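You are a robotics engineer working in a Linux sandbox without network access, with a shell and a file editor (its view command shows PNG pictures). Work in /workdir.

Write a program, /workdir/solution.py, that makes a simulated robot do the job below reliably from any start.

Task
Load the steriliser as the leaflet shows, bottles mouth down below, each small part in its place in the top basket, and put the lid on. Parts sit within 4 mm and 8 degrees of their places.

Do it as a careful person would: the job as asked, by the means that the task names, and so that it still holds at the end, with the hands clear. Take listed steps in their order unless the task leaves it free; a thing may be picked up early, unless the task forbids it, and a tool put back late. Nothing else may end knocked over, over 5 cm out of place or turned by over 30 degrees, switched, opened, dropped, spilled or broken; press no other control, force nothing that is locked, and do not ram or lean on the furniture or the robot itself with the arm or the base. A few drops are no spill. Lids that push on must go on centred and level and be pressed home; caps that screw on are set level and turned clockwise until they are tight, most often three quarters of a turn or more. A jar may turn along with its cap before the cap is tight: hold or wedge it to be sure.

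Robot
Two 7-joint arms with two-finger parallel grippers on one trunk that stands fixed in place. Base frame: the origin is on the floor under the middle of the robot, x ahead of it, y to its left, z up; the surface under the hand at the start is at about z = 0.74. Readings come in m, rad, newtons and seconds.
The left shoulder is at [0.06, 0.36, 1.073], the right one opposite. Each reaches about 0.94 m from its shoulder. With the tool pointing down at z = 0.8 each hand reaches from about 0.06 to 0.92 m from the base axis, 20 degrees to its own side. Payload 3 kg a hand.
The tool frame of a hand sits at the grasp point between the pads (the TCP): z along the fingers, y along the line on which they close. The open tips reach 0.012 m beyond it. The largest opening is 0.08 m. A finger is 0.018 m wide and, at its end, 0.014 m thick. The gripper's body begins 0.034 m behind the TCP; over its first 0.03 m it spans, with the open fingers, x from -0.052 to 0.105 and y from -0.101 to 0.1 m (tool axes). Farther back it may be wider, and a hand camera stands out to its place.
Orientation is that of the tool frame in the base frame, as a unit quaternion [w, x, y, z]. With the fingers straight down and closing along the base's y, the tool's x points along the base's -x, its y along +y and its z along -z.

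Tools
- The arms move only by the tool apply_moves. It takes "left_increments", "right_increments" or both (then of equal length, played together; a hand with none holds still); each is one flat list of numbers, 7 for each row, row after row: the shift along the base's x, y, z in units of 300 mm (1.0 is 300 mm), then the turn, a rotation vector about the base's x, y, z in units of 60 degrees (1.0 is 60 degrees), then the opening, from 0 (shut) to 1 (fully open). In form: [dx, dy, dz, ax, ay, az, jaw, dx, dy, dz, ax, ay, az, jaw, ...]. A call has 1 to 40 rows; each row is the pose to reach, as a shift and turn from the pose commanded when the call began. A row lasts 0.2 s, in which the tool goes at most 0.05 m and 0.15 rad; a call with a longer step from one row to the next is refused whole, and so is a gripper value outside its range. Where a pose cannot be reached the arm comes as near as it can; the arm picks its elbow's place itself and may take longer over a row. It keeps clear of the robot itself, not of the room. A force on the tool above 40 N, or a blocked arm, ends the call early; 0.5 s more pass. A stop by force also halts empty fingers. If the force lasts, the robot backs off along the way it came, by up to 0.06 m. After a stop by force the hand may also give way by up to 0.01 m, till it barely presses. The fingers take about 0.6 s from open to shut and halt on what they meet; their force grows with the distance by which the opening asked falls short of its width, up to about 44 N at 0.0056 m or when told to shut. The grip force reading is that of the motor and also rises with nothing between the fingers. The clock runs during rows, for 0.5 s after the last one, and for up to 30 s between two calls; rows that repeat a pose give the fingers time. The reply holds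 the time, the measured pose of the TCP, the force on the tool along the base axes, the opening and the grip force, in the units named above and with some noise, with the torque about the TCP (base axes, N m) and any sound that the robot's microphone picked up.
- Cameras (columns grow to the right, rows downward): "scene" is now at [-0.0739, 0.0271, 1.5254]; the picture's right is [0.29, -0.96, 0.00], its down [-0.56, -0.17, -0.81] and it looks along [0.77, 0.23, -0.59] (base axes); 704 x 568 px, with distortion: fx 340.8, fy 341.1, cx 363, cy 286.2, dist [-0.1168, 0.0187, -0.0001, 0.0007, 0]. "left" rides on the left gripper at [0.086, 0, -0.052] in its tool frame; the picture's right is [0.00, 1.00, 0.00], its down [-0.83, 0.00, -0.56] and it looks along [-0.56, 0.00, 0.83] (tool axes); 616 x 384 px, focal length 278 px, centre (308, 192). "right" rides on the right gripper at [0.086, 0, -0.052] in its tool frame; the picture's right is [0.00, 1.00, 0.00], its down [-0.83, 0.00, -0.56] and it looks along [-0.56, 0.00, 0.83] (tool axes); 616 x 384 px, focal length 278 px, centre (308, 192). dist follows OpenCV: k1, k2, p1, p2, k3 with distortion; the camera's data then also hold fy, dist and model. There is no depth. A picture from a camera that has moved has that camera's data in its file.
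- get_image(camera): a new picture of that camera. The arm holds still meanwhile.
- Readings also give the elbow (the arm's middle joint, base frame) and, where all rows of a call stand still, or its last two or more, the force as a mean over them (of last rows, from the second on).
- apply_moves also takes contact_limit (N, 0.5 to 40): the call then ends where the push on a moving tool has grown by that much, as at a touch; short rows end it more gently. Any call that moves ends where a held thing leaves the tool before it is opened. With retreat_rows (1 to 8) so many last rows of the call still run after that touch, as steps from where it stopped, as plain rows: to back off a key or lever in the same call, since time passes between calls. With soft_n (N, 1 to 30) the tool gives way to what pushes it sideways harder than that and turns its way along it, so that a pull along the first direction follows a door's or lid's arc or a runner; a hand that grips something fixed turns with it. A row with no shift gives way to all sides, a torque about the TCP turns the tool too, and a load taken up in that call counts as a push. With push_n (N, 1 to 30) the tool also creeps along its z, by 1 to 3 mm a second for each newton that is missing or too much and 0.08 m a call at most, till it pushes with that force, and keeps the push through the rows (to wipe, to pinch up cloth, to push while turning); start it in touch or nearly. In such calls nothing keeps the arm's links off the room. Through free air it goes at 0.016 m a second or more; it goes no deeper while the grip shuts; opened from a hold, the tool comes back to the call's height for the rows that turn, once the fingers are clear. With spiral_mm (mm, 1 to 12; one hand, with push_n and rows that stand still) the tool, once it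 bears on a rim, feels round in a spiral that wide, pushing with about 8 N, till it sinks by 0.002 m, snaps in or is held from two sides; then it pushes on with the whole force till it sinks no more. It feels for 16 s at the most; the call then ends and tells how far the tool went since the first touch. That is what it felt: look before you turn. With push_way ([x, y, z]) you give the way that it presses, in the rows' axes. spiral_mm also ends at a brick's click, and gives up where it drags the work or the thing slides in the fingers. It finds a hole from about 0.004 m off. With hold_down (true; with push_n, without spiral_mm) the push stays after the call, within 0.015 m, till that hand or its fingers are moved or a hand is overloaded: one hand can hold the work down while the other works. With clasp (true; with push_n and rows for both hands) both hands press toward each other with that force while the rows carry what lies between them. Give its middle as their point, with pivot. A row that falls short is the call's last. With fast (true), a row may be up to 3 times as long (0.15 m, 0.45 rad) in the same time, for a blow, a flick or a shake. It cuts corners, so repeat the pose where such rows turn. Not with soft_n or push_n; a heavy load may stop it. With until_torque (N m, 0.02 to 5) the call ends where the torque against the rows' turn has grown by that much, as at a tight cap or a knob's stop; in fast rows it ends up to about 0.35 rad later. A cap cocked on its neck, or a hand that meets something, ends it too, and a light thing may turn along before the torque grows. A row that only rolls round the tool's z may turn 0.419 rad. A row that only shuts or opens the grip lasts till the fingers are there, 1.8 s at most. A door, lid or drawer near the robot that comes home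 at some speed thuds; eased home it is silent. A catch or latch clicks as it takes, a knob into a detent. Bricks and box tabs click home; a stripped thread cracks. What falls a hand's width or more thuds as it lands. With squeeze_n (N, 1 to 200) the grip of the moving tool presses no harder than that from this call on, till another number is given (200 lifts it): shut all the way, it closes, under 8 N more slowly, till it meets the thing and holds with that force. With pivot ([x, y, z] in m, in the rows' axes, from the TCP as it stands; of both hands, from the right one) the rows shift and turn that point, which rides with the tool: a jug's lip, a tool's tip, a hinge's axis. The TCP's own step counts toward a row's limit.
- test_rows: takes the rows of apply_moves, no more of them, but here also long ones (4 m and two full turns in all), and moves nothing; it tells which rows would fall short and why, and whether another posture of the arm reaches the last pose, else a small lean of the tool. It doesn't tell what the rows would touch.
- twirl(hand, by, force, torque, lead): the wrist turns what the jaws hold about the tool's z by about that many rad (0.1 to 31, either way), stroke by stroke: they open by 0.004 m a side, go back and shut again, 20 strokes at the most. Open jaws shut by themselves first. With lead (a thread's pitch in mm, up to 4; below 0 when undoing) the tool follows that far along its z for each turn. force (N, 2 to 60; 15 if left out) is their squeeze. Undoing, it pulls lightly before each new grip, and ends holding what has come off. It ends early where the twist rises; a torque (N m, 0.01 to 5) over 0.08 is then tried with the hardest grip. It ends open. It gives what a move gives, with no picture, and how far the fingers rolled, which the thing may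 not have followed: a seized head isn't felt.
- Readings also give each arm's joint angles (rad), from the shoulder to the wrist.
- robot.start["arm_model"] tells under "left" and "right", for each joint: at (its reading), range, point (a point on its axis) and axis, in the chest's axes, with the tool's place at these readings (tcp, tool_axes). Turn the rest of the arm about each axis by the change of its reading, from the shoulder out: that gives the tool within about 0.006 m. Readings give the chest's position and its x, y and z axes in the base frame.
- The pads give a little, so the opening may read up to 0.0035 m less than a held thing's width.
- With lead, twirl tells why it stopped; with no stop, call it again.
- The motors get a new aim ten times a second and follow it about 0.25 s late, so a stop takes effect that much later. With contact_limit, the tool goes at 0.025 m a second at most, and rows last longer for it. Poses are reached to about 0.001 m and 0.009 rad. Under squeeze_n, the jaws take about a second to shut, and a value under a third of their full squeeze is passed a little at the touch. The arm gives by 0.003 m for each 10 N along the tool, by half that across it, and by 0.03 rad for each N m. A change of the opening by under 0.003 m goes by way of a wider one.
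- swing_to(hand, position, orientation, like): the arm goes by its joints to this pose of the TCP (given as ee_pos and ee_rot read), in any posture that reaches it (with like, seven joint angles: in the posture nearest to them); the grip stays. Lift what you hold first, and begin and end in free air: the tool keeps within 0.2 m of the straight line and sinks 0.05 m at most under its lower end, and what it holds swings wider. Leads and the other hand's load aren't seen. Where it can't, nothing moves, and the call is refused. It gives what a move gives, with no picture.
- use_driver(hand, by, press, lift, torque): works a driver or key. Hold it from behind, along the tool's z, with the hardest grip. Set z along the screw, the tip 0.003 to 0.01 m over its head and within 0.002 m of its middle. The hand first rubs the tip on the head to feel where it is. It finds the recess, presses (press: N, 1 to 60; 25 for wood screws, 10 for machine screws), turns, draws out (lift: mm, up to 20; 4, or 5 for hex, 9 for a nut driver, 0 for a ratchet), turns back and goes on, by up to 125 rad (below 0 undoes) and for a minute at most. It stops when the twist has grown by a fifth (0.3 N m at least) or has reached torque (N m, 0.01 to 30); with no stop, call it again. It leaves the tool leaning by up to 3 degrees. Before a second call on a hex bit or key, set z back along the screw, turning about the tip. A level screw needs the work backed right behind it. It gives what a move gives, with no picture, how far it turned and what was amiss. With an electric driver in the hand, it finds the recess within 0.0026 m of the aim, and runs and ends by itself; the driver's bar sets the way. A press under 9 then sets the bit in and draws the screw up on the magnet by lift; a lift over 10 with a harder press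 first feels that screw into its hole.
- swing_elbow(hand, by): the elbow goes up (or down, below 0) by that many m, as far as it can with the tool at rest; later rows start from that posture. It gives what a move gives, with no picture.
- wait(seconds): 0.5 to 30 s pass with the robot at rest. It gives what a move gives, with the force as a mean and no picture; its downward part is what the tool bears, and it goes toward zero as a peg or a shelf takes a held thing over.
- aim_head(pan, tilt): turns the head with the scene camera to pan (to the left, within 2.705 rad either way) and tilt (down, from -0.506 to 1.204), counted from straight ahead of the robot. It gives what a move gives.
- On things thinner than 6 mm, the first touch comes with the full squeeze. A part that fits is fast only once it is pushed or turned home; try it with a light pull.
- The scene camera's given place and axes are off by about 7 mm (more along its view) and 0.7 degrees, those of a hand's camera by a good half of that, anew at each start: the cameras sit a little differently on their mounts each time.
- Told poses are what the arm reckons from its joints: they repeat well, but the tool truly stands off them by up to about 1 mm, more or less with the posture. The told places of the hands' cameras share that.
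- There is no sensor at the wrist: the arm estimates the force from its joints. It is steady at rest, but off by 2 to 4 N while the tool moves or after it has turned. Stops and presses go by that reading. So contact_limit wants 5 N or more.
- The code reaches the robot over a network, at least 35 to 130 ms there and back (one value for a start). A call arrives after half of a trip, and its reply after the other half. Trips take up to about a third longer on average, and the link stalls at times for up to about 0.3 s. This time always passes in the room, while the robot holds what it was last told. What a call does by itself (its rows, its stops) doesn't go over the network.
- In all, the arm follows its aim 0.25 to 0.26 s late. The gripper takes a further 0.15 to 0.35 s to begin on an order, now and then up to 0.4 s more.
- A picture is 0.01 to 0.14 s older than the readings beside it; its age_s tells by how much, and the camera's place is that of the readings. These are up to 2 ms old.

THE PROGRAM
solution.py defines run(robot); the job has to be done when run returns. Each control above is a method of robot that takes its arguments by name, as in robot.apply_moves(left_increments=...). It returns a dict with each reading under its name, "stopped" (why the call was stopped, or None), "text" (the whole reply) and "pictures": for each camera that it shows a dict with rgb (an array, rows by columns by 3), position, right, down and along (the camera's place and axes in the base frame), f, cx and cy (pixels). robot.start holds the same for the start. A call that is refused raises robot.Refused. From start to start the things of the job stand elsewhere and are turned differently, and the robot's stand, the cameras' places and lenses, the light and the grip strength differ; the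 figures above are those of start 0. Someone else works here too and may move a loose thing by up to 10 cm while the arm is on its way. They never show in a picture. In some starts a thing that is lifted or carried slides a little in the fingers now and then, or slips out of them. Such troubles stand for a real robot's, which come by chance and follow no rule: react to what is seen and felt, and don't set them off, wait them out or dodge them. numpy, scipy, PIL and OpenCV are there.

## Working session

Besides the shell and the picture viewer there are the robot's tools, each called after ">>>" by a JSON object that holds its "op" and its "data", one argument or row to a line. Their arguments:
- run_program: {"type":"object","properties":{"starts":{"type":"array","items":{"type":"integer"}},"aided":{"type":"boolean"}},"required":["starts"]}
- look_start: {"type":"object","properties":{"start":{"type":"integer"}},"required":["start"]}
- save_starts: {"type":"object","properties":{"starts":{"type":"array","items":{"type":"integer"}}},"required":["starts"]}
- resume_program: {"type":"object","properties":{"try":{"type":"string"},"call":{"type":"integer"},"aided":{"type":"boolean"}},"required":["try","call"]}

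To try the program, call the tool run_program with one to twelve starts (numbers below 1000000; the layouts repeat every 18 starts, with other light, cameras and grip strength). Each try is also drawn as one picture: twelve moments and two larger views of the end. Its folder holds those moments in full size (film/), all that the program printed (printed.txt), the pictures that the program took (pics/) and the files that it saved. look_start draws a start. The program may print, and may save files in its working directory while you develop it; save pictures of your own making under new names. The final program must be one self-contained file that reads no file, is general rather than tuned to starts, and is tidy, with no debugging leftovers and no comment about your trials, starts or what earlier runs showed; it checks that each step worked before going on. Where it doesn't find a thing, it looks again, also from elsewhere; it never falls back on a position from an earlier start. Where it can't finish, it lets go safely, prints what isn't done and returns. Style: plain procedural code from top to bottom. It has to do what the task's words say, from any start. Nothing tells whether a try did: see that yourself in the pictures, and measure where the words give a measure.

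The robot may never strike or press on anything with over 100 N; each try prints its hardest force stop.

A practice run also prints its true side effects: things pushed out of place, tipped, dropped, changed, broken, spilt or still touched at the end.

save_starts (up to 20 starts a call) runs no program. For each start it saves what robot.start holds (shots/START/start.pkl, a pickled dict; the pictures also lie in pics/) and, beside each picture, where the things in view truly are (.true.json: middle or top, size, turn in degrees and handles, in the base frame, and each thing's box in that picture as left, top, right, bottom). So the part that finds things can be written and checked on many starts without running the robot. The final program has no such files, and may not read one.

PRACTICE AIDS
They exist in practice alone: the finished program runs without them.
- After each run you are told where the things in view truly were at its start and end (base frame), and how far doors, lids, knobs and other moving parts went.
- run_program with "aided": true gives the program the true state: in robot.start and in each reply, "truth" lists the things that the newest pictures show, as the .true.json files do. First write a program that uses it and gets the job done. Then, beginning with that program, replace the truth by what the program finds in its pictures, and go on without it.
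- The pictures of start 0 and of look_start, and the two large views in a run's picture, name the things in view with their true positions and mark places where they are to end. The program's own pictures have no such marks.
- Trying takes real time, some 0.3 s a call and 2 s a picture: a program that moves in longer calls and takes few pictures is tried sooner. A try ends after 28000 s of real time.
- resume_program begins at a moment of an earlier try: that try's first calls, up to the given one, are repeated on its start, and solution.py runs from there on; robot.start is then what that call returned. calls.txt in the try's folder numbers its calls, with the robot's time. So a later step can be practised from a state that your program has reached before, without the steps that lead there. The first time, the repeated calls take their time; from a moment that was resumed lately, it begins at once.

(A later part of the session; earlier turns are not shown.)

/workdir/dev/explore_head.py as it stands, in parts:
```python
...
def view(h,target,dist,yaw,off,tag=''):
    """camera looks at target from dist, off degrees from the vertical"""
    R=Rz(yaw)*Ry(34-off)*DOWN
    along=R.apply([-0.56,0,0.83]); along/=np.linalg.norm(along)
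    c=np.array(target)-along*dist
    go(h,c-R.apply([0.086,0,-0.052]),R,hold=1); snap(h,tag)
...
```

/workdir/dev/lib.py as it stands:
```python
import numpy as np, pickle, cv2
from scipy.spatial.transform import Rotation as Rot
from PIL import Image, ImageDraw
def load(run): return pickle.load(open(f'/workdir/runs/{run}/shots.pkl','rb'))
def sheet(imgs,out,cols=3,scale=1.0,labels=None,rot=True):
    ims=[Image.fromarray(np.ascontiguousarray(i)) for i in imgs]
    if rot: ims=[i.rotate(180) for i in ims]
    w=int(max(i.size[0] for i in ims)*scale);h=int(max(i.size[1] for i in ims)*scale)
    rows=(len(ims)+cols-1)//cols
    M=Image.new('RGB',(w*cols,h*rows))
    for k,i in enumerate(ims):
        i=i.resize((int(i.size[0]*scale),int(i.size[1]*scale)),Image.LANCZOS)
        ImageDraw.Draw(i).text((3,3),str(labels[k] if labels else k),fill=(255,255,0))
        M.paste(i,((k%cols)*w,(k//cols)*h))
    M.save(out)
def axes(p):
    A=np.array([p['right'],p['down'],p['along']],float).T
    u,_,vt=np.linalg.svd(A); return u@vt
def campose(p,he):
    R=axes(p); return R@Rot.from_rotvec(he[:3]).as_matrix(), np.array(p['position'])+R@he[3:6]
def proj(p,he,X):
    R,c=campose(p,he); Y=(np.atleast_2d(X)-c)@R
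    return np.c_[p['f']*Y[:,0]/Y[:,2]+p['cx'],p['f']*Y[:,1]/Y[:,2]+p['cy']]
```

View /workdir/pics/s1.png

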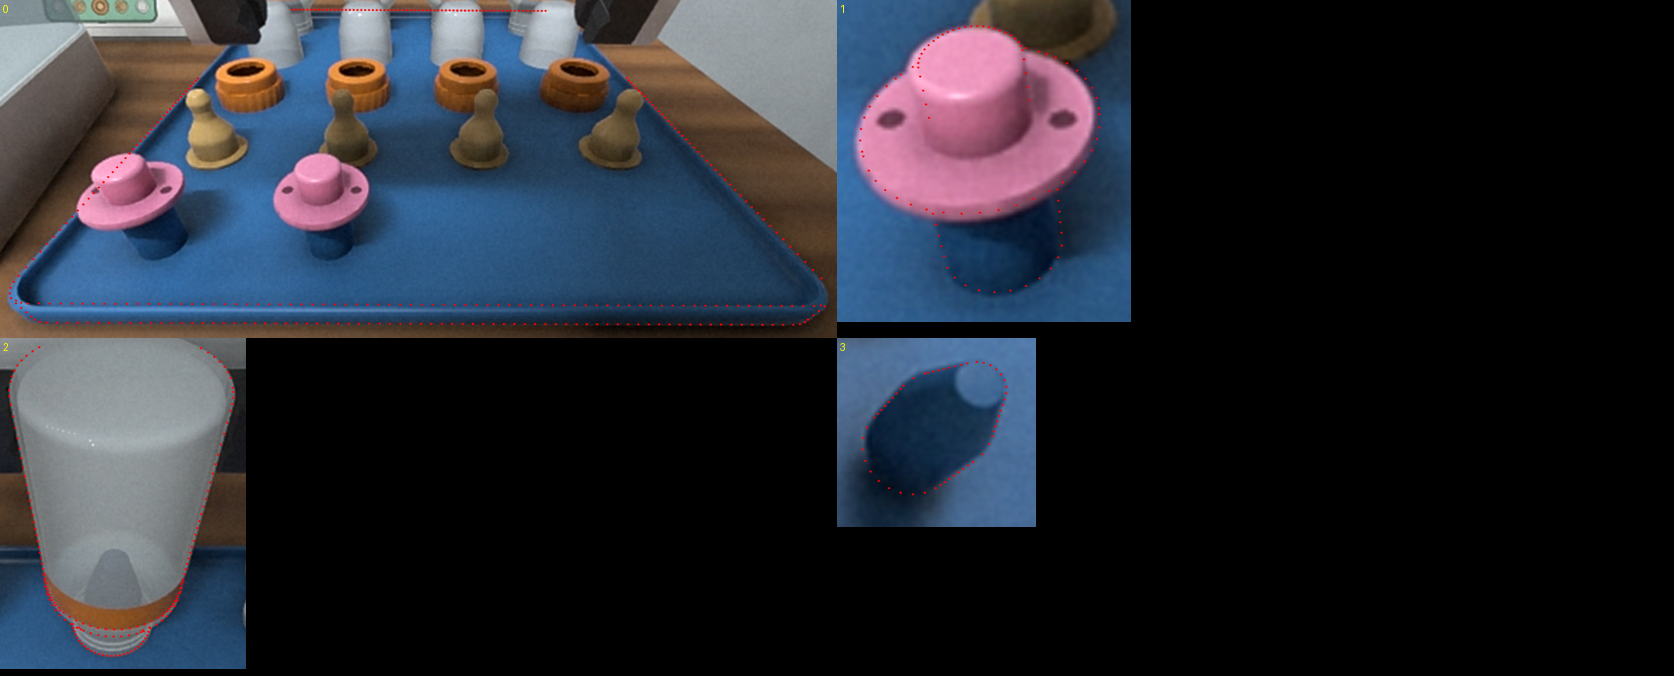

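```bash
mkdir -p /workdir/src; cd /workdir/src; cat > a_shapes.py <<'EOF'
"""Loads the steriliser in the leaflet's order: bottles, basket, rings, teats, soothers, hoods, lid.

Lengths are in millimetres and angles in degrees. A hand's pose is (x, y, z, yaw, tilt): its fingers always close
along a level line, and the tilt leans the hand about that line. Things are found by fitting their known shapes
to the pictures of the hand cameras.
"""
from itertools import product
from types import SimpleNamespace

import cv2
import numpy as np
from scipy.spatial.transform import Rotation

TABLE = 740.0
UP = np.array([0.0, 0.0, 1.0])


class GiveUp(Exception):
    """The job cannot be finished; the message says why."""


# ---------------------------------------------------------------------------------------------------- shapes

def turn(axes, angles):
    return Rotation.from_euler(axes, angles, degrees=True).as_matrix()


def unit(vectors):
    return vectors / np.maximum(np.linalg.norm(vectors, axis=-1, keepdims=True), 1e-9)


def wrap(angle, period=360):
    return (angle + period / 2) % period - period / 2


def mirrored(u, v):
    return sorted({(a * u, b * v) for a in (-1, 1) for b in (-1, 1)})


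def circuit(core, radius, spacing):
    """Points round the rectangle with half sides `core`, and the outward direction at each."""
    corners = np.array([(1, 1), (-1, 1), (-1, -1), (1, -1)]) * core
    spine, angles = [], []
    for quarter, (a, b) in enumerate(zip(corners, np.roll(corners, -1, 0))):
        arc, side = int(1.6 * radius / spacing) + 3, int(np.linalg.norm(b - a) / spacing)
        spine += [a] * arc + list(np.linspace(a, b, side, endpoint=False))
        angles += list(quarter + np.arange(arc) / arc) + [quarter + 1] * side
    angles = np.array(angles) * np.pi / 2
    return np.array(spine), np.c_[np.cos(angles), np.sin(angles)]


def solid(colour, profile, at=(0, 0), core=(0, 0), creases=()):
    """A closed profile of (radius, height) corners swept round a point, or round the rectangle `core`.

    `creases` numbers the corners that show as an edge even where both of their sides are in view.
    """
    corners, core = np.array(profile, float), np.array(core, float)
    pieces = [np.linspace(a, b, int(np.linalg.norm(b - a) / 2.5) + 1, endpoint=False)
              for a, b in zip(corners, np.roll(corners, -1, 0))]
    nodes = np.concatenate(pieces)
    step = np.roll(nodes, -1, 0) - nodes
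    normal = unit(step[:, ::-1] * (1, -1))
    convex = ((np.roll(normal, 1, 0) * step).sum(1) < -1e-6) & (nodes[:, 0] > 0)
    crease = np.isin(np.arange(len(nodes)), np.cumsum([0] + [len(piece) for piece in pieces])[list(creases)])
    radius = corners[:, 0].max()
    low, high = np.r_[at - core - radius, corners[:, 1].min()], np.r_[at + core + radius, corners[:, 1].max()]

    section = np.zeros((int(4 * (high[2] - low[2])) + 2, int(4 * radius) + 3), np.uint8)
    cv2.fillPoly(section, [np.round(4 * (corners - (0, low[2]))).astype(np.int32)], 1)

    spine, out = circuit(core, radius, 2)
    skin = [np.c_[at + spine + r * out, np.full(len(out), z)] for r, z in nodes if r > 0]
    flat = np.mgrid[-core[0]:core[0] + 1:2, -core[1]:core[1] + 1:2].reshape(2, -1).T + at
    skin += [np.c_[flat, np.full(len(flat), z)] for r, z in corners if r == 0]

    spine, out = circuit(core, radius, 3)
    return SimpleNamespace(colour=colour, at=np.array(at), core=core, nodes=nodes, step=step, normal=normal,
                           convex=convex, crease=crease, spine=spine + at, out=out, low=low, high=high,
                           section=section > 0, skin=np.concatenate(skin))


def pegs(colour, profile, places, creases=()):
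    return [solid(colour, profile, at, creases=creases) for at in places]


TRAY = (118, 73)
SHAPES = {
    'mat': [solid('blue', [(0, 0), (12, 0), (14, 3), (14, 9), (11, 9), (10, 4), (0, 4)], core=(136, 150)),
            *pegs(None, [(0, 4), (10.6, 4), (10.6, 26), (5, 46), (0, 46)], [(u, 128) for u in (-108, -36, 36, 108)]),
            *pegs(None, [(8, 4), (10, 4), (10, 31), (8, 31)], [(-108, -128), (-36, -128)])],
    'leaflet': [solid('white', [(0, -3), (1, -3), (1, 0), (0, 0)], at=(0, 148), core=(209, 148))],
    'base': [solid('white', [(0, 0), (22, 0), (22, 156), (19, 156), (19, 45.5), (0, 45.5)], core=TRAY),
             *pegs('green', [(0, 45.5), (11.6, 45.5), (11.6, 67), (5.5, 90), (0, 90)], mirrored(72, 40))],
    'basket': [solid('green', [(0, 0), (15, 0), (18, 5.5), (22, 5.5), (22, 30), (19, 30), (19, 7), (15, 3.6),
                               (0, 3.6)], core=TRAY, creases=[4, 5]),
               solid('white', [(0, 3.6), (9, 3.6), (9, 48), (10.65, 48), (10.65, 54), (0, 54)]),
               *pegs('white', [(0, 3.6), (16.3, 3.6), (16.3, 7), (11.5, 14), (0, 14)], mirrored(104, 56), [3]),
               *pegs('tan', [(0, 3.6), (6.5, 3.6), (6.5, 4.8), (3.9, 9.8), (0, 9.8)], mirrored(52, 56)),
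               *pegs('tan', [(0, 3.6), (10.1, 3.6), (10.1, 11), (8.25, 25.7), (0, 25.7)],
                     mirrored(52, 0) + mirrored(0, 56), [3]),
               *pegs('pink', [(7.9, 3.6), (9.7, 3.6), (9.7, 27.4), (7.9, 27.4)], mirrored(104, 0))],
    'lid': [solid('white', [(19, 4.7), (22, 4.7), (22, 9.7), (19, 9.7)], core=TRAY),
            solid('clear', [(0, 0), (18, 0), (20, 36), (17, 39.5), (0, 39.5)], core=TRAY),
            solid('green', [(0, 39.5), (15.7, 39.5), (14.3, 48), (14.3, 56), (16.1, 58), (16.1, 63), (0, 63)])],
    'bottle': [solid('white', [(0, 0), (16.2, 0), (16.2, 12), (22.5, 24), (23.9, 30), (23.9, 97), (23, 99.2),
                               (21, 100), (0, 100)]),
               solid('orange', [(23.4, 29.7), (24.2, 29.7), (24.2, 37), (23.4, 37)], creases=[2])],
    'ring': [solid('orange', [(17, 0), (20.9, 0), (20.9, 11.4), (18.6, 12), (18.6, 20.2), (11.6, 20.2),
                              (11.6, 17.5), (17, 17.5)], creases=[5])],
    'teat': [solid('tan', [(0, 0), (15.5, 0), (15.5, 2.7), (11.5, 2.7), (11.5, 14), (8.1, 19), (5.4, 23), (5.1, 28),
                           (5.7, 33), (4.2, 36.8), (0, 38.2)])],
    'soother': [solid('pink', [(0, 26), (17.2, 26), (17.9, 27), (17.9, 29), (17.2, 30), (7.7, 30), (7.7, 41),
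                               (6.6, 42), (0, 42)]),
                solid('tan', [(0, 0), (4, 2), (6.3, 6), (6.4, 10), (4.6, 16), (4.6, 26), (0, 26)])],
    'hood': [solid('white', [(0, 0), (20.65, 0), (20, 20), (17.7, 32), (15.6, 38), (12.6, 41), (0, 42.5)])],
}
SKINS = {kind: np.concatenate([s.skin for s in solids]) for kind, solids in SHAPES.items()}


def new_thing(kind, pos, rot):
    """`on` is the thing that it rests on and moves with; `hand` is the hand that holds it."""
    return SimpleNamespace(kind=kind, pos=np.array(pos, float), rot=rot, on=None, hand=None)


def heading(thing):
    return np.degrees(np.arctan2(thing.rot[1, 0], thing.rot[0, 0]))


def pierced(shape, starts, ways, nearest):
    """Which rays, counted from `nearest` along their way, pass through the solid."""
    safe = np.where(abs(ways) < 1e-6, 1e-6, ways)
    a, b = (shape.low - starts) / safe, (shape.high - starts) / safe
    enter, leave = np.maximum(np.minimum(a, b).max(1), nearest), np.maximum(a, b).min(1)
    hit = enter < leave
    if hit.any():
        along = np.linspace(enter[hit], leave[hit], int((leave - enter)[hit].max() / 2) + 3)
        points = starts[hit] + along[..., None] * ways[hit]
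        radius = np.linalg.norm(np.maximum(abs(points[..., :2] - shape.at) - shape.core, 0), axis=-1)
        row = np.clip(4 * (points[..., 2] - shape.low[2]), 0, shape.section.shape[0] - 1).astype(int)
        column = np.minimum(4 * radius, shape.section.shape[1] - 1).astype(int)
        hit[hit] = shape.section[row, column].any(0)
    return hit


def solid_edges(shape, eye):
    """Points of the solid that show as edges from `eye`, their directions, and the surface normals there."""
    nodes, step, normal, spine, out = shape.nodes, shape.step, shape.normal, shape.spine, shape.out

    def swept(planar, outward):
        return np.c_[planar[:, :1] * outward, planar[:, 1]]

    radial = ((eye[:2] - spine) * out).sum(1)
    facing = normal[:, :1] * (radial - nodes[:, :1]) + normal[:, 1:] * (eye[2] - nodes[:, 1:])
    front, front_before = facing > 0, np.roll(facing > 0, 1, 0)

    j, k = np.nonzero((front != front_before) & shape.convex[:, None] | front & front_before & shape.crease[:, None])
    rims = (np.c_[spine[k], np.zeros(len(k))] + swept(nodes[j], out[k]),
            np.c_[-out[k, 1], out[k, 0], np.zeros(len(k))], swept(normal[j] + normal[j - 1], out[k]))

    j, k = np.nonzero((front != np.roll(front, 1, 1)) & (normal[:, :1] > 0.05))
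    share = (facing[j, k] / (facing[j, k] - facing[j, k - 1]))[:, None]
    between = unit(out[k] * (1 - share) + out[k - 1] * share)
    flanks = (np.c_[spine[k], np.zeros(len(k))] + swept(nodes[j] + step[j] / 2, between),
              swept(step[j], between), swept(normal[j], between))
    return [np.concatenate(pair) for pair in zip(rims, flanks)]


def outline(thing, eye):
    """A table, in the thing's frame, of its edge points as seen from `eye`.

    `across` is square to the edge and to the line of sight; `border` marks where it leaves the solid's colour.
    """
    eye = (eye - thing.pos) @ thing.rot
    tables = []
    for shape in SHAPES[thing.kind]:
        if shape.colour in (None, 'clear'):
            continue
        points, directions, normals = solid_edges(shape, eye)
        sight = unit(eye - points)
        across = unit(np.cross(directions, sight))
        across *= np.sign((across * normals).sum(1, keepdims=True))
        table = np.zeros(len(points), [('point', float, 3), ('across', float, 3), ('normal', float, 3),
                                       ('border', bool), ('colour', 'U6')])
        table['point'], table['across'], table['normal'], table['colour'] = points, across, unit(normals), shape.colour
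        table['border'] = ~pierced(shape, points + 1.2 * across, sight, -np.inf)
        tables.append(table)
    return np.concatenate(tables)


def hidden(points, eye, things):
    """Which points lie behind an opaque solid, as seen from `eye`."""
    ways, behind = unit(eye - points), np.zeros(len(points), bool)
    for thing in things:
        starts, local_ways = (points - thing.pos) @ thing.rot, ways @ thing.rot
        for shape in SHAPES[thing.kind]:
            if shape.colour != 'clear':
                behind |= pierced(shape, starts, local_ways, 1.0)
    return behind

EOF
cat > b_hand.py <<'EOF'

# -------------------------------------------------------------------------------------------------- the hands

SHOULDERS = {'left': np.array([60.0, 360, 1073]), 'right': np.array([60.0, -360, 1073])}
YAW_RANGE = {'left': (-195, 100), 'right': (-100, 195)}    # counted from the line between shoulder and hand
ARM_LENGTH = 708.0                                         # from the shoulder to the wrist joint
WIDEST = 80.0


def tool_axes(poses):
    poses = np.asarray(poses, float)
    return turn('yz', poses[..., [4, 3]]) * (-1, 1, -1)


def hexahedron(bottom, top):
    """The corners of a block that runs between two (x0, x1, y0, y1, z) rectangles."""
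    return np.array([[[(x, y, face[4]) for y in face[2:4]] for x in face[:2]] for face in (bottom, top)], float)


def surface(block, spacing):
    """Points on the faces of a block."""
    for axis in range(3):
        a, b = block.take(0, axis), block.take(1, axis)
        block = np.linspace(a, b, int(np.linalg.norm(b - a, axis=-1).max() / spacing) + 2, axis=axis)
    inner = np.zeros(block.shape[:3], bool)
    inner[1:-1, 1:-1, 1:-1] = True
    return block[~inner]


def fingers(opening):
    tip = hexahedron((-9, 9, 0, 14, 11.5), (-9, 9, 0, 14, -6))
    link = hexahedron((-9, 9, 7, 14, -6), (-10.5, 10.5, 16, 27, -28))
    return [(block + (0, opening / 2, 0)) * (1, side, 1) for block in (tip, link) for side in (-1, 1)]


# Palm, the box behind it, camera, camera arm and wrist, each a few millimetres larger than it is.
HAND_BODY = np.concatenate([
    surface(hexahedron((-22, 22, -106, 106, -31), (-33, 33, -106, 106, -115)), 7),
    surface(hexahedron((-56, -25, -20, 20, -41), (-56, -25, -20, 20, -85)), 7),
    surface(hexahedron((72, 98, -19, 19, -45), (90, 116, -19, 19, -75)), 7),
    surface(hexahedron((60, 100, -10, 10, -66), (25, 60, -10, 10, -100)), 7),
    [(50 * np.cos(a), 50 * np.sin(a), z) for a in np.arange(20) * np.pi / 10 for z in range(-295, -100, 20)]])


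def hand_points(opening):
    return np.concatenate([HAND_BODY] + [surface(block, 5) for block in fingers(opening)])


def wrists(hand, poses):
    """Where the wrist joint is for each pose."""
    along = tool_axes(poses)[..., 2]
    flange = poses[:, :3] - 207 * along
    back = SHOULDERS[hand] - flange
    return flange + 88 * unit(back - along * (back * along).sum(1, keepdims=True))


def strain(hand, poses):
    """How far the wrist is inside the arm's reach; below zero where a pose cannot be taken."""
    arm = wrists(hand, poses) - SHOULDERS[hand]
    yaw = poses[:, 3] - np.degrees(np.arctan2(poses[:, 1] - SHOULDERS[hand][1], poses[:, 0] - SHOULDERS[hand][0]))
    length = np.linalg.norm(arm, axis=1)
    return np.min([ARM_LENGTH - length, length - 280, yaw - YAW_RANGE[hand][0], YAW_RANGE[hand][1] - yaw], axis=0)

EOF
cat > c_vision.py <<'EOF'

# ----------------------------------------------------------------------------------------------------- vision

# Each colour is a stretch in the plane (log red/green, log blue/green), from pale to deep.
COLOURS = {'white': ((0, 0), (-0.04, 0.03)), 'green': ((-0.2, -0.09), (-0.55, -0.24)),
           'blue': ((-0.3, 0.25), (-0.95, 0.52)), 'pink': ((0.28, 0.11), (0.7, 0.28)),
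           'orange': ((0.42, -0.5), (0.72, -1.3)), 'tan': ((0.17, -0.3), (0.3, -0.68))}

# How freely a fit may shift (x, y, z) and turn (x, y, z) a thing.
ON_TABLE = np.array([20, 20, 0, 0, 0, 10.0])
STANDING = np.array([10, 10, 0.7, 0.3, 0.3, 5.0])
LOOSE = np.array([10, 10, 4, 8, 8, 8.0])
IN_FINGERS = np.array([6, 0.8, 6, 2, 10, 2.0])
MOUNT_ERROR = np.array([4, 4, 4, 0.5, 0.5, 0.5])


def chroma(rgb):
    logs = np.log(rgb + 6)
    return logs[..., [0, 2]] - logs[..., 1:2]


def colour_cast(rgb):
    """The tint that the camera and the light give to grey things."""
    tints = chroma(cv2.blur(rgb.astype(np.float32), (5, 5)))[rgb.min(2) > 70]
    cast = np.zeros(2)
    for radius in (0.2, 0.15, 0.1):
        cast = np.median(tints[np.linalg.norm(tints - cast, axis=1) < radius], axis=0)
    return cast


def new_picture(job, hand, shot, tool, opening):
    smooth = cv2.GaussianBlur(shot['rgb'].astype(np.float32), (0, 0), 0.7)
    tints = (chroma(smooth) - job.cast[hand]).astype(np.float32)
    mismatch = {}
    for colour, ends in COLOURS.items():
        pale, deep = np.array(ends, np.float32)
        share = np.clip((tints - pale) @ (deep - pale) / ((deep - pale) ** 2).sum(), 0, 1)
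        mismatch[colour] = np.linalg.norm(tints - pale - share[..., None] * (deep - pale), axis=-1)
    axes = Rotation.from_matrix(np.array([shot['right'], shot['down'], shot['along']]).T).as_matrix()
    return SimpleNamespace(hand=hand, smooth=smooth, mismatch=mismatch, told=(1000 * np.array(shot['position']), axes),
                           f=shot['f'], centre=np.array([shot['cx'], shot['cy']]), tool=tool, opening=opening)


def aim(job, picture):
    """Sets the picture's viewpoint by the camera's true mount, and marks what the fingers leave free."""
    (position, axes), mount = picture.told, job.mount[picture.hand]
    picture.eye = position + axes @ mount[:3]
    picture.axes = axes @ Rotation.from_rotvec(mount[3:], degrees=True).as_matrix()
    free = np.zeros(picture.smooth.shape[:2], np.uint8)
    free[3:-3, 3:-3] = 1
    for block in fingers(picture.opening):
        corners = project(picture, picture.tool[0] + block.reshape(-1, 3) @ picture.tool[1].T)
        hull = cv2.convexHull(corners.astype(np.int32))
        cv2.fillConvexPoly(free, hull, 0)
        cv2.polylines(free, [hull], True, 0, 7)
    picture.free = free > 0
    return picture


def project(picture, points):
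    seen = (points - picture.eye) @ picture.axes
    return picture.f * seen[..., :2] / np.maximum(seen[..., 2:], 1) + picture.centre


def pixel(image, spots):
    columns = np.clip(spots[..., 0] + 0.5, 0, image.shape[1] - 1).astype(np.int32)
    rows = np.clip(spots[..., 1] + 0.5, 0, image.shape[0] - 1).astype(np.int32)
    return image[rows, columns]


def contrast(picture, colour, inner, outer):
    """From 0 to 1: how clearly the inner spots have the colour and the outer spots do not."""
    inside, outside = pixel(picture.mismatch[colour], inner), pixel(picture.mismatch[colour], outer)
    return np.exp(-(inside / 0.2) ** 2) * np.clip((outside - inside) / 0.1, 0, 1)


def visible_edges(job, thing, picture):
    edges = outline(thing, picture.eye)
    points = thing.pos + (edges['point'] + 0.6 * edges['normal'] + 0.6 * edges['across']) @ thing.rot.T
    keep = pixel(picture.free, project(picture, points))
    others = [other for other in job.things if other is not thing]
    keep[keep] = ~hidden(points[keep], picture.eye, others + [thing])
    return edges[keep]


def match(thing, pictures, edges, shifts, blur):
    """For each shift of the thing, from 0 to 1: how well the colours along its outline agree with the pictures."""
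    totals, counts = {}, {}
    for picture, table in zip(pictures, edges):
        for colour in np.unique(table['colour'][table['border']]):
            rows = table[table['border'] & (table['colour'] == colour)]
            rows = rows[::len(rows) // 60 + 1]
            points = thing.pos + rows['point'] @ thing.rot.T + shifts[:, None]
            across = blur * rows['across'] @ thing.rot.T
            inner, outer = project(picture, points - across), project(picture, points + across)
            seen = pixel(picture.free, outer) & pixel(picture.free, inner)
            totals[colour] = totals.get(colour, 0) + (seen * contrast(picture, colour, inner, outer)).sum(1)
            counts[colour] = counts.get(colour, 0) + seen.sum(1)
    weights = {colour: np.minimum(count, 15) for colour, count in counts.items()}
    score = sum(weights[colour] * totals[colour] / (counts[colour] + 4) for colour in counts)
    return score / (sum(weights.values()) + 1e-6) + np.zeros(len(shifts))


def agreement(job, thing, pictures):
    """How well the thing shows where it is believed to be, and how many points of its border are in view."""
    edges = [visible_edges(job, thing, picture) for picture in pictures]
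    return match(thing, pictures, edges, np.zeros((1, 3)), 1.5)[0], sum(table['border'].sum() for table in edges)


def grid(half, step, axes=((1, 0, 0), (0, 1, 0))):
    ticks = step * np.arange(-(half // step), half // step + 1)
    return np.array(list(product(ticks, ticks)), float) @ np.array(axes, float)


def best_shift(thing, pictures, shifts, blur):
    """The score and the place of the thing at the best of these shifts."""
    scores = match(thing, pictures, [outline(thing, picture.eye) for picture in pictures], shifts, blur)
    return scores.max(), new_thing(thing.kind, thing.pos + shifts[scores.argmax()], thing.rot)


def edge_offsets(picture, edges, spots, normals, reach):
    """How many pixels along its normal the picture's edge lies from each spot; NaN where there is none."""
    ticks = np.arange(-reach - 1, reach + 1.01, 0.25)
    line = spots[:, None] + normals[:, None] * ticks[:, None]
    sideways = normals[:, None, ::-1] * (1, -1)
    profile = sum(cv2.remap(picture.smooth, (line + side * sideways).astype(np.float32), None, cv2.INTER_LINEAR)
                  for side in (-1, 0, 1)) / 3
    change = profile[:, 4:] - profile[:, :-4]
    strength = np.linalg.norm(change - 0.5 * change.mean(-1, keepdims=True), axis=-1)
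    before, here, after, ticks, line = strength[:, :-2], strength[:, 1:-1], strength[:, 2:], ticks[3:-3], line[:, 3:-3]
    merit = np.sqrt(here) * (here >= before) * (here > after) * (here > 3) * np.exp(-0.5 * (ticks / reach) ** 2)
    for colour in np.unique(edges['colour'][edges['border']]):
        rows = edges['border'] & (edges['colour'] == colour)
        gap = 1.5 * normals[rows, None]
        merit[rows] *= 0.4 + contrast(picture, colour, line[rows] - gap, line[rows] + gap)
    best = np.arange(len(spots)), merit.argmax(1)
    fraction = (before[best] - after[best]) / np.minimum(before[best] - 2 * here[best] + after[best], -1e-6) / 8
    return np.where(merit[best] > 0, ticks[best[1]] + fraction, np.nan)


def edge_equations(thing, picture, edges, reach):
    """The measured edge points, their offsets, the offsets' change for a shift of the point, and their noise."""
    points = thing.pos + edges['point'] @ thing.rot.T
    spots = project(picture, points)
    normals = unit(project(picture, points + 0.1 * edges['across'] @ thing.rot.T) - spots)
    offsets = edge_offsets(picture, edges, spots, normals, reach)
    scale = picture.f / ((points - picture.eye) @ picture.axes[:, 2])
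    slopes = np.c_[normals, -(normals * (spots - picture.centre)).sum(1) / picture.f] @ picture.axes.T * scale[:, None]
    found = np.isfinite(offsets)
    return points[found], offsets[found], slopes[found], np.hypot(0.3, 0.25 * scale[found])


def twist_slopes(points, slopes, pivot, axes):
    return np.c_[slopes @ axes, np.radians(np.cross(points - pivot, slopes)) @ axes]


def fit(job, things, pictures, freedom, reaches=(4, 2.5, 2), frame=None, calibrate=False):
    """Moves the things, and with `calibrate` the camera's mount, until their edges lie on those of the pictures.

    `frame` is the pivot and the axes that `freedom` refers to; by default each thing's foot and the room's axes.
    """
    hand = pictures[0].hand
    edges = [[visible_edges(job, thing, picture) for picture in pictures] for thing in things]
    starts = [(thing.pos, thing.rot, *(frame or (thing.pos, np.eye(3)))) for thing in things]
    give = np.r_[np.tile(freedom, len(things)), MOUNT_ERROR * calibrate]
    mount, state = job.mount[hand], np.zeros(len(give))
    for reach in reaches:
        blocks = []
        for (n, thing), (m, picture) in product(enumerate(things), enumerate(pictures)):
            if len(edges[n][m]):
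                points, offsets, slopes, noise = edge_equations(thing, picture, edges[n][m], reach)
                block = np.zeros((len(points), len(give)))
                block[:, 6 * n:6 * n + 6] = twist_slopes(points, slopes, *starts[n][2:])
                block[:, -6:] = -twist_slopes(points, slopes, picture.eye, picture.axes)
                blocks.append((block * give, offsets, noise, 1 / (noise * np.sqrt(1 + len(points) / 40))))
        if not blocks:
            return
        matrix, offsets, noise, trust = (np.concatenate(column) for column in zip(*blocks))
        step = np.zeros(len(give))
        for width in (reach / 2, reach / 4, reach / 5, reach / 6):
            weights = trust ** 2 / (1 + ((offsets - matrix @ step) / np.hypot(width, noise)) ** 2) ** 2
            step = np.linalg.solve(matrix.T * weights @ matrix + np.eye(len(give)), matrix.T @ (weights * offsets) - state)
        state += step
        changes = (state * give).reshape(-1, 6)
        for thing, change, (pos, rot, pivot, axes) in zip(things, changes, starts):
            spin = Rotation.from_rotvec(axes @ change[3:], degrees=True).as_matrix()
            relocate(job, thing, pivot + spin @ (pos - pivot) + axes @ change[:3], spin @ rot)
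        if calibrate:
            job.mount[hand] = mount + changes[-1]
            for picture in pictures:
                aim(job, picture)


def relocate(job, thing, pos, rot):
    """Changes where the thing is believed to be, along with all that rests on it."""
    spin = rot @ thing.rot.T
    for other in job.things:
        if other.on is thing:
            relocate(job, other, pos + spin @ (other.pos - thing.pos), spin @ other.rot)
    thing.pos, thing.rot = pos, rot

EOF
cat > /workdir/dev/mod.py <<'EOF'
import sys,glob,types,time,pickle
sys.path.insert(0,'/workdir/dev')
from lib import load,sheet
src=''.join(open(f).read() for f in sorted(glob.glob('/workdir/src/[a-y]_*.py')))
open('/workdir/dev/built.py','w').write(src)
from built import *
import built
def mkjob(): return SimpleNamespace(things=[],mount={'left':np.zeros(6),'right':np.zeros(6)},cast={'left':np.zeros(2),'right':np.zeros(2)})
def topic(job,p):
    h=p['cam']; s=p['state']; q=s[h+'_ee_rot']
    pic=aim(job,new_picture(job,h,p,(1000*np.array(s[h+'_ee_pos']),Rotation.from_quat(q,scalar_first=True).as_matrix()),1000*s[h+'_grip_width']))
    return pic
def draw(job,pic,things=None,k=2,crop=False):
    im=cv2.resize(np.clip(pic.smooth*1.3,0,255).astype(np.uint8),None,fx=k,fy=k,interpolation=cv2.INTER_CUBIC)
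    fr=cv2.resize(pic.free.astype(np.uint8),None,fx=k,fy=k,interpolation=cv2.INTER_NEAREST); im[cv2.morphologyEx(fr,cv2.MORPH_GRADIENT,np.ones((2,2),np.uint8))>0]=(0,255,255)
    Q=[]
    for t in things or job.things:
        e=visible_edges(job,t,pic); q=project(pic,t.pos+e['point']@t.rot.T); Q.append(q)
        for s,b in zip(q,e['border']): cv2.circle(im,tuple(np.round(((s+.5)*k-.5)*16).astype(int).tolist()),14,(255,0,0) if b else (255,255,0),-1,cv2.LINE_AA,4)
    Q=np.concatenate(Q+[np.zeros((0,2))])
    if crop and len(Q):
        a=np.maximum(Q.min(0)-12,0).astype(int)*k; b=(Q.max(0)+12).astype(int)*k; im=im[a[1]:b[1],a[0]:b[0]]
    return im
def show(t): return '%s %s yaw %.2f tilt %.1f'%(t.kind,np.round(t.pos,1),heading(t),np.degrees(np.arccos(np.clip(t.rot[2,2],-1,1))))
EOF
cat > /workdir/dev/t1.py <<'EOF'
from mod import *
S=load('003_start0'); job=mkjob()
print([(i,p['cam'][0]) for i,p in enumerate(S)])
job.cast['right']=colour_cast(S[13]['rgb']); job.cast['left']=colour_cast(S[0]['rgb']); print(job.cast)
P={i:topic(job,S[i]) for i in (0,3,5,9,10,13,15,16,19,21,22,23)}
def big(kind,pics,c,lean=0,n=1):
    t0=time.time()
    R=[best_shift(new_thing(kind,(c[0]+s[0],c[1]+s[1],TABLE),turn('xz',(lean,y))),pics,grid(100,8),5) for s in grid(200*n,200) for y in range(-180,0,6)]
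    R.sort(key=lambda r:-r[0]); print(kind,'%.1fs'%(time.time()-t0),[('%.2f'%r[0],np.round(r[1].pos[:2]).tolist(),round(heading(r[1]))) for r in R[:5]]); job.things.append(R[0][1]); return R[0][1]
mat=big('mat',[P[19]],(650,-200)); base=big('base',[P[13]],(650,0))
pics=[P[i] for i in (13,15,16,19,21,22,23)]
t0=time.time()
for r in ((12,8,5),(4,3,2)):
    fit(job,[mat,base],pics,ON_TABLE,r,calibrate=True); print(np.round(job.mount['right'],2),show(mat),show(base),time.time()-t0)
for kind in ('ring','soother','teat','bottle','hood'):
    t0=time.time()
    R=[best_shift(new_thing(kind,mat.pos+s+(0,0,4),np.eye(3)),[P[i] for i in (19,21,22)],grid(25,2.5),2.5) for s in grid(200,50)]
    R.sort(key=lambda r:-r[0]); print(kind,'%.1fs'%(time.time()-t0),[('%.2f'%r[0],np.round(r[1].pos[:2]).tolist()) for r in R[:9]])
    got=[]
    for s,t in R:
        if len(got)<(2 if kind=='soother' else 4) and all(np.linalg.norm(t.pos-g.pos)>30 for g in got): got.append(t)
    job.things+=got
t0=time.time(); fit(job,job.things,pics,ON_TABLE,calibrate=True); print(np.round(job.mount['right'],2),time.time()-t0)
for t in job.things: print(show(t),'%.2f %d'%agreement(job,t,pics))
big('basket',[P[0]],(650,450)); big('lid',[P[9]],(750,450)); big('leaflet',[P[9],P[13]],(750,150),61)
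sheet([draw(job,P[i]) for i in (13,19,0,9)],'/workdir/pics/s1.png',2,scale=0.7)
EOF
cd /workdir/dev; python3 t1.py
```

```text
[(0, 'l'), (1, 'l'), (2, 'l'), (3, 'l'), (4, 'l'), (5, 'l'), (6, 'l'), (7, 'l'), (8, 'l'), (9, 'l'), (10, 'l'), (11, 'l'), (12, 'l'), (13, 'l'), (14, 'l'), (15, 'l'), (16, 'l'), (17, 'l'), (18, 'l'), (19, 'r'), (20, 'r'), (21, 'r'), (22, 'r'), (23, 'r'), (24, 'r'), (25, 'r'), (26, 'r'), (27, 'r'), (28, 'r'), (29, 'r')]
{'left': array([-0.04390001,  0.00033617], dtype=float32), 'right': array([-0.06460881,  0.00870299], dtype=float32)}
mat 1.2s [('0.73', [698.0, -224.0], -90), ('0.65', [514.0, -224.0], -90), ('0.46', [682.0, -216.0], -180), ('0.46', [514.0, -216.0], -96), ('0.45', [530.0, -232.0], -84)]
base 3.3s [('0.78', [610.0, 104.0], -78), ('0.52', [618.0, 104.0], -72), ('0.49', [602.0, 104.0], -84), ('0.40', [610.0, 96.0], -72), ('0.40', [602.0, 96.0], -78)]
[0. 0. 0. 0. 0. 0.] mat [ 698.6 -221.2  740. ] yaw -90.13 tilt 0.0 base [608.7 108.4 740. ] yaw -76.95 tilt 0.0 0.20818424224853516
[0. 0. 0. 0. 0. 0.] mat [ 698.9 -221.7  740. ] yaw -89.87 tilt 0.0 base [609.  107.8 740. ] yaw -77.00 tilt 0.0 0.3380749225616455
ring 0.7s [('0.66', [701.0, -262.0]), ('0.66', [701.0, -189.0]), ('0.63', [701.0, -334.0]), ('0.63', [701.0, -114.0]), ('0.23', [826.0, -394.0]), ('0.21', [821.0, -392.0]), ('0.20', [704.0, -197.0]), ('0.16', [704.0, -92.0]), ('0.16', [786.0, -419.0])]
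soother 1.2s [('0.42', [571.0, -114.0]), ('0.42', [571.0, -187.0]), ('0.39', [574.0, -189.0]), ('0.38', [574.0, -114.0]), ('0.24', [639.0, -339.0]), ('0.22', [639.0, -112.0]), ('0.22', [819.0, -377.0]), ('0.22', [634.0, -197.0]), ('0.21', [636.0, -267.0])]
teat 0.7s [('0.69', [636.0, -262.0]), ('0.67', [636.0, -189.0]), ('0.67', [636.0, -334.0]), ('0.63', [636.0, -117.0]), ('0.35', [844.0, -387.0]), ('0.31', [816.0, -387.0]), ('0.21', [791.0, -397.0]), ('0.19', [624.0, -262.0]), ('0.19', [639.0, -197.0])]
bottle 1.4s [('0.36', [844.0, -44.0]), ('0.36', [834.0, -114.0]), ('0.35', [906.0, -14.0]), ('0.33', [834.0, -187.0]), ('0.31', [836.0, -47.0]), ('0.31', [831.0, -259.0]), ('0.28', [476.0, -4.0]), ('0.26', [834.0, -337.0]), ('0.23', [824.0, -262.0])]
hood 0.7s [('0.81', [769.0, -114.0]), ('0.74', [766.0, -189.0]), ('0.71', [766.0, -262.0]), ('0.61', [764.0, -334.0]), ('0.56', [861.0, 3.0]), ('0.43', [774.0, -112.0]), ('0.41', [774.0, -189.0]), ('0.34', [824.0, -19.0]), ('0.33', [774.0, -339.0])]
[0. 0. 0. 0. 0. 0.] 0.8124465942382812
mat [ 698.2 -221.3  740. ] yaw -90.09 tilt 0.0 0.41 1474
base [609.6 108.2 740. ] yaw -76.91 tilt 0.0 0.53 2134
ring [ 701.  -261.5  744. ] yaw -6.92 tilt 0.0 0.40 598
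ring [ 700.9 -188.7  744. ] yaw 5.15 tilt 0.0 0.47 530
ring [ 700.9 -334.4  744. ] yaw 5.89 tilt 0.0 0.43 491
ring [ 700.7 -116.1  744. ] yaw -8.20 tilt 0.0 0.47 433
soother [ 571.5 -114.9  744. ] yaw -5.80 tilt 0.0 0.56 264
soother [ 571.5 -188.2  744. ] yaw 3.33 tilt 0.0 0.50 288
teat [ 636.5 -261.2  744. ] yaw -17.98 tilt 0.0 0.41 415
teat [ 636.2 -188.3  744. ] yaw -7.92 tilt 0.0 0.47 360
teat [ 636.1 -334.3  744. ] yaw 4.87 tilt 0.0 0.51 333
teat [ 635.9 -116.   744. ] yaw 2.68 tilt 0.0 0.47 285
bottle [844.9 -43.8 744. ] yaw 9.37 tilt 0.0 0.05 291
bottle [ 832.8 -116.1  744. ] yaw -14.13 tilt 0.0 0.31 551
bottle [906.5 -13.9 744. ] yaw 6.66 tilt 0.0 0.04 386
bottle [ 830.9 -187.7  744. ] yaw 7.04 tilt 0.0 0.32 869
hood [ 767.5 -114.4  744. ] yaw -15.95 tilt 0.0 0.55 306
hood [ 765.9 -188.9  744. ] yaw -2.47 tilt 0.0 0.67 442
hood [ 765.7 -261.6  744. ] yaw -1.01 tilt 0.0 0.57 452
hood [ 765.7 -334.5  744. ] yaw 7.57 tilt 0.0 0.59 292
basket 5.8s [('0.65', [618.0, 490.0], -84), ('0.61', [618.0, 490.0], -90), ('0.39', [602.0, 698.0], -84), ('0.37', [610.0, 698.0], -90), ('0.34', [594.0, 698.0], -78)]
lid 2.2s [('0.58', [902.0, 538.0], -102), ('0.57', [902.0, 538.0], -96), ('0.54', [902.0, 538.0], -108), ('0.52', [902.0, 538.0], -84), ('0.52', [902.0, 538.0], -90)]
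leaflet 2.3s [('0.47', [910.0, -98.0], -180), ('0.47', [814.0, -106.0], -168), ('0.47', [518.0, 134.0], -78), ('0.42', [798.0, -146.0], -12), ('0.41', [878.0, -98.0], -174)]
```

```bash
cd /workdir/dev; sed -i 's/P={i:topic(job,S\[i\]) for i in (0,3,5,9,10,13,15,16,19,21,22,23)}/P={i:topic(job,S[i]) for i in (0,3,5,9,10,13,15,16,19,20,21,22,23,28,29)}/; s/pics=\[P\[i\] for i in (13,15,16,19,21,22,23)\]/pics=[P[i] for i in (19,20,21,22,23,28,29)]/; s/big(.base.,\[P\[13\]\]/big("base",[P[28]]/' t1.py; python3 t1.py | tail -32
```

```text
base 3.0s [('0.74', [610.0, 104.0], -78), ('0.59', [610.0, 104.0], -72), ('0.49', [602.0, 112.0], -84), ('0.44', [602.0, 96.0], -72), ('0.40', [594.0, 112.0], -90)]
[ 3.   -1.91  3.62 -0.19  0.32  0.1 ] mat [ 699.  -220.3  740. ] yaw -89.95 tilt 0.0 base [605.9 107.7 740. ] yaw -76.91 tilt 0.0 0.2022092342376709
[ 2.51 -1.93  3.89 -0.16  0.4   0.12] mat [ 698.9 -220.2  740. ] yaw -89.93 tilt 0.0 base [605.8 107.5 740. ] yaw -76.82 tilt 0.0 0.3276972770690918
ring 0.7s [('0.82', [699.0, -328.0]), ('0.74', [699.0, -185.0]), ('0.73', [699.0, -258.0]), ('0.68', [699.0, -113.0]), ('0.37', [844.0, -70.0]), ('0.24', [866.0, -393.0]), ('0.22', [819.0, -395.0]), ('0.20', [819.0, -395.0]), ('0.18', [831.0, -333.0])]
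soother 1.1s [('0.48', [571.0, -185.0]), ('0.48', [571.0, -113.0]), ('0.47', [574.0, -185.0]), ('0.46', [574.0, -113.0]), ('0.29', [911.0, -418.0]), ('0.26', [631.0, -195.0]), ('0.26', [631.0, -195.0]), ('0.25', [631.0, -125.0]), ('0.23', [631.0, -263.0])]
teat 0.6s [('0.91', [636.0, -328.0]), ('0.89', [636.0, -185.0]), ('0.87', [636.0, -258.0]), ('0.86', [636.0, -113.0]), ('0.33', [849.0, -388.0]), ('0.30', [824.0, -388.0]), ('0.20', [624.0, -118.0]), ('0.19', [624.0, -258.0]), ('0.18', [636.0, -195.0])]
bottle 1.2s [('0.41', [831.0, -110.0]), ('0.38', [829.0, -330.0]), ('0.37', [829.0, -258.0]), ('0.37', [831.0, -183.0]), ('0.33', [824.0, -328.0]), ('0.32', [824.0, -258.0]), ('0.31', [866.0, -8.0]), ('0.28', [824.0, -185.0]), ('0.23', [824.0, -113.0])]
hood 0.6s [('0.90', [764.0, -113.0]), ('0.89', [764.0, -185.0]), ('0.87', [764.0, -328.0]), ('0.86', [764.0, -258.0]), ('0.47', [841.0, -5.0]), ('0.43', [834.0, -108.0]), ('0.40', [824.0, -15.0]), ('0.38', [774.0, -185.0]), ('0.37', [774.0, -108.0])]
[ 4.13 -1.    3.15 -0.04  0.1   0.03] 0.810497522354126
mat [ 698.6 -221.1  740. ] yaw -90.03 tilt 0.0 0.86 1632
base [605.9 107.6 740. ] yaw -76.87 tilt 0.0 0.68 1932
ring [ 699.7 -328.2  744. ] yaw 4.40 tilt 0.0 0.70 570
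ring [ 699.8 -184.3  744. ] yaw -4.91 tilt 0.0 0.58 597
ring [ 699.7 -256.3  744. ] yaw -4.22 tilt 0.0 0.62 589
ring [ 699.7 -112.4  744. ] yaw 3.93 tilt 0.0 0.61 594
soother [ 571.8 -184.3  744. ] yaw 5.62 tilt 0.0 0.96 354
soother [ 571.9 -112.1  744. ] yaw -0.44 tilt 0.0 0.94 323
teat [ 635.7 -328.2  744. ] yaw 8.17 tilt 0.0 0.89 335
teat [ 635.7 -184.2  744. ] yaw 7.83 tilt 0.0 0.79 436
teat [ 635.9 -256.   744. ] yaw 5.06 tilt 0.0 0.84 365
teat [ 635.7 -112.4  744. ] yaw -2.81 tilt 0.0 0.81 381
bottle [ 830.8 -112.1  744. ] yaw -0.14 tilt 0.0 0.35 757
bottle [ 828.7 -328.5  744. ] yaw -5.41 tilt 0.0 0.35 707
bottle [ 827.5 -256.2  744. ] yaw 7.45 tilt 0.0 0.33 860
bottle [ 830.  -183.6  744. ] yaw 14.12 tilt 0.0 0.30 910
hood [ 764.  -112.4  744. ] yaw -0.79 tilt 0.0 0.84 441
hood [ 763.9 -184.4  744. ] yaw -6.29 tilt 0.0 0.88 452
hood [ 763.8 -328.2  744. ] yaw -2.57 tilt 0.0 0.85 369
hood [ 763.9 -256.3  744. ] yaw 0.44 tilt 0.0 0.86 430
basket 5.7s [('0.65', [618.0, 490.0], -84), ('0.61', [618.0, 490.0], -90), ('0.39', [602.0, 698.0], -84), ('0.37', [610.0, 698.0], -90), ('0.34', [594.0, 698.0], -78)]
lid 2.0s [('0.58', [902.0, 538.0], -102), ('0.57', [902.0, 538.0], -96), ('0.54', [902.0, 538.0], -108), ('0.52', [902.0, 538.0], -84), ('0.52', [902.0, 538.0], -90)]
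leaflet 2.1s [('0.53', [918.0, -90.0], -168), ('0.48', [910.0, -106.0], -180), ('0.46', [846.0, -106.0], -168), ('0.44', [910.0, -90.0], -174), ('0.41', [534.0, 38.0], -78)]
```

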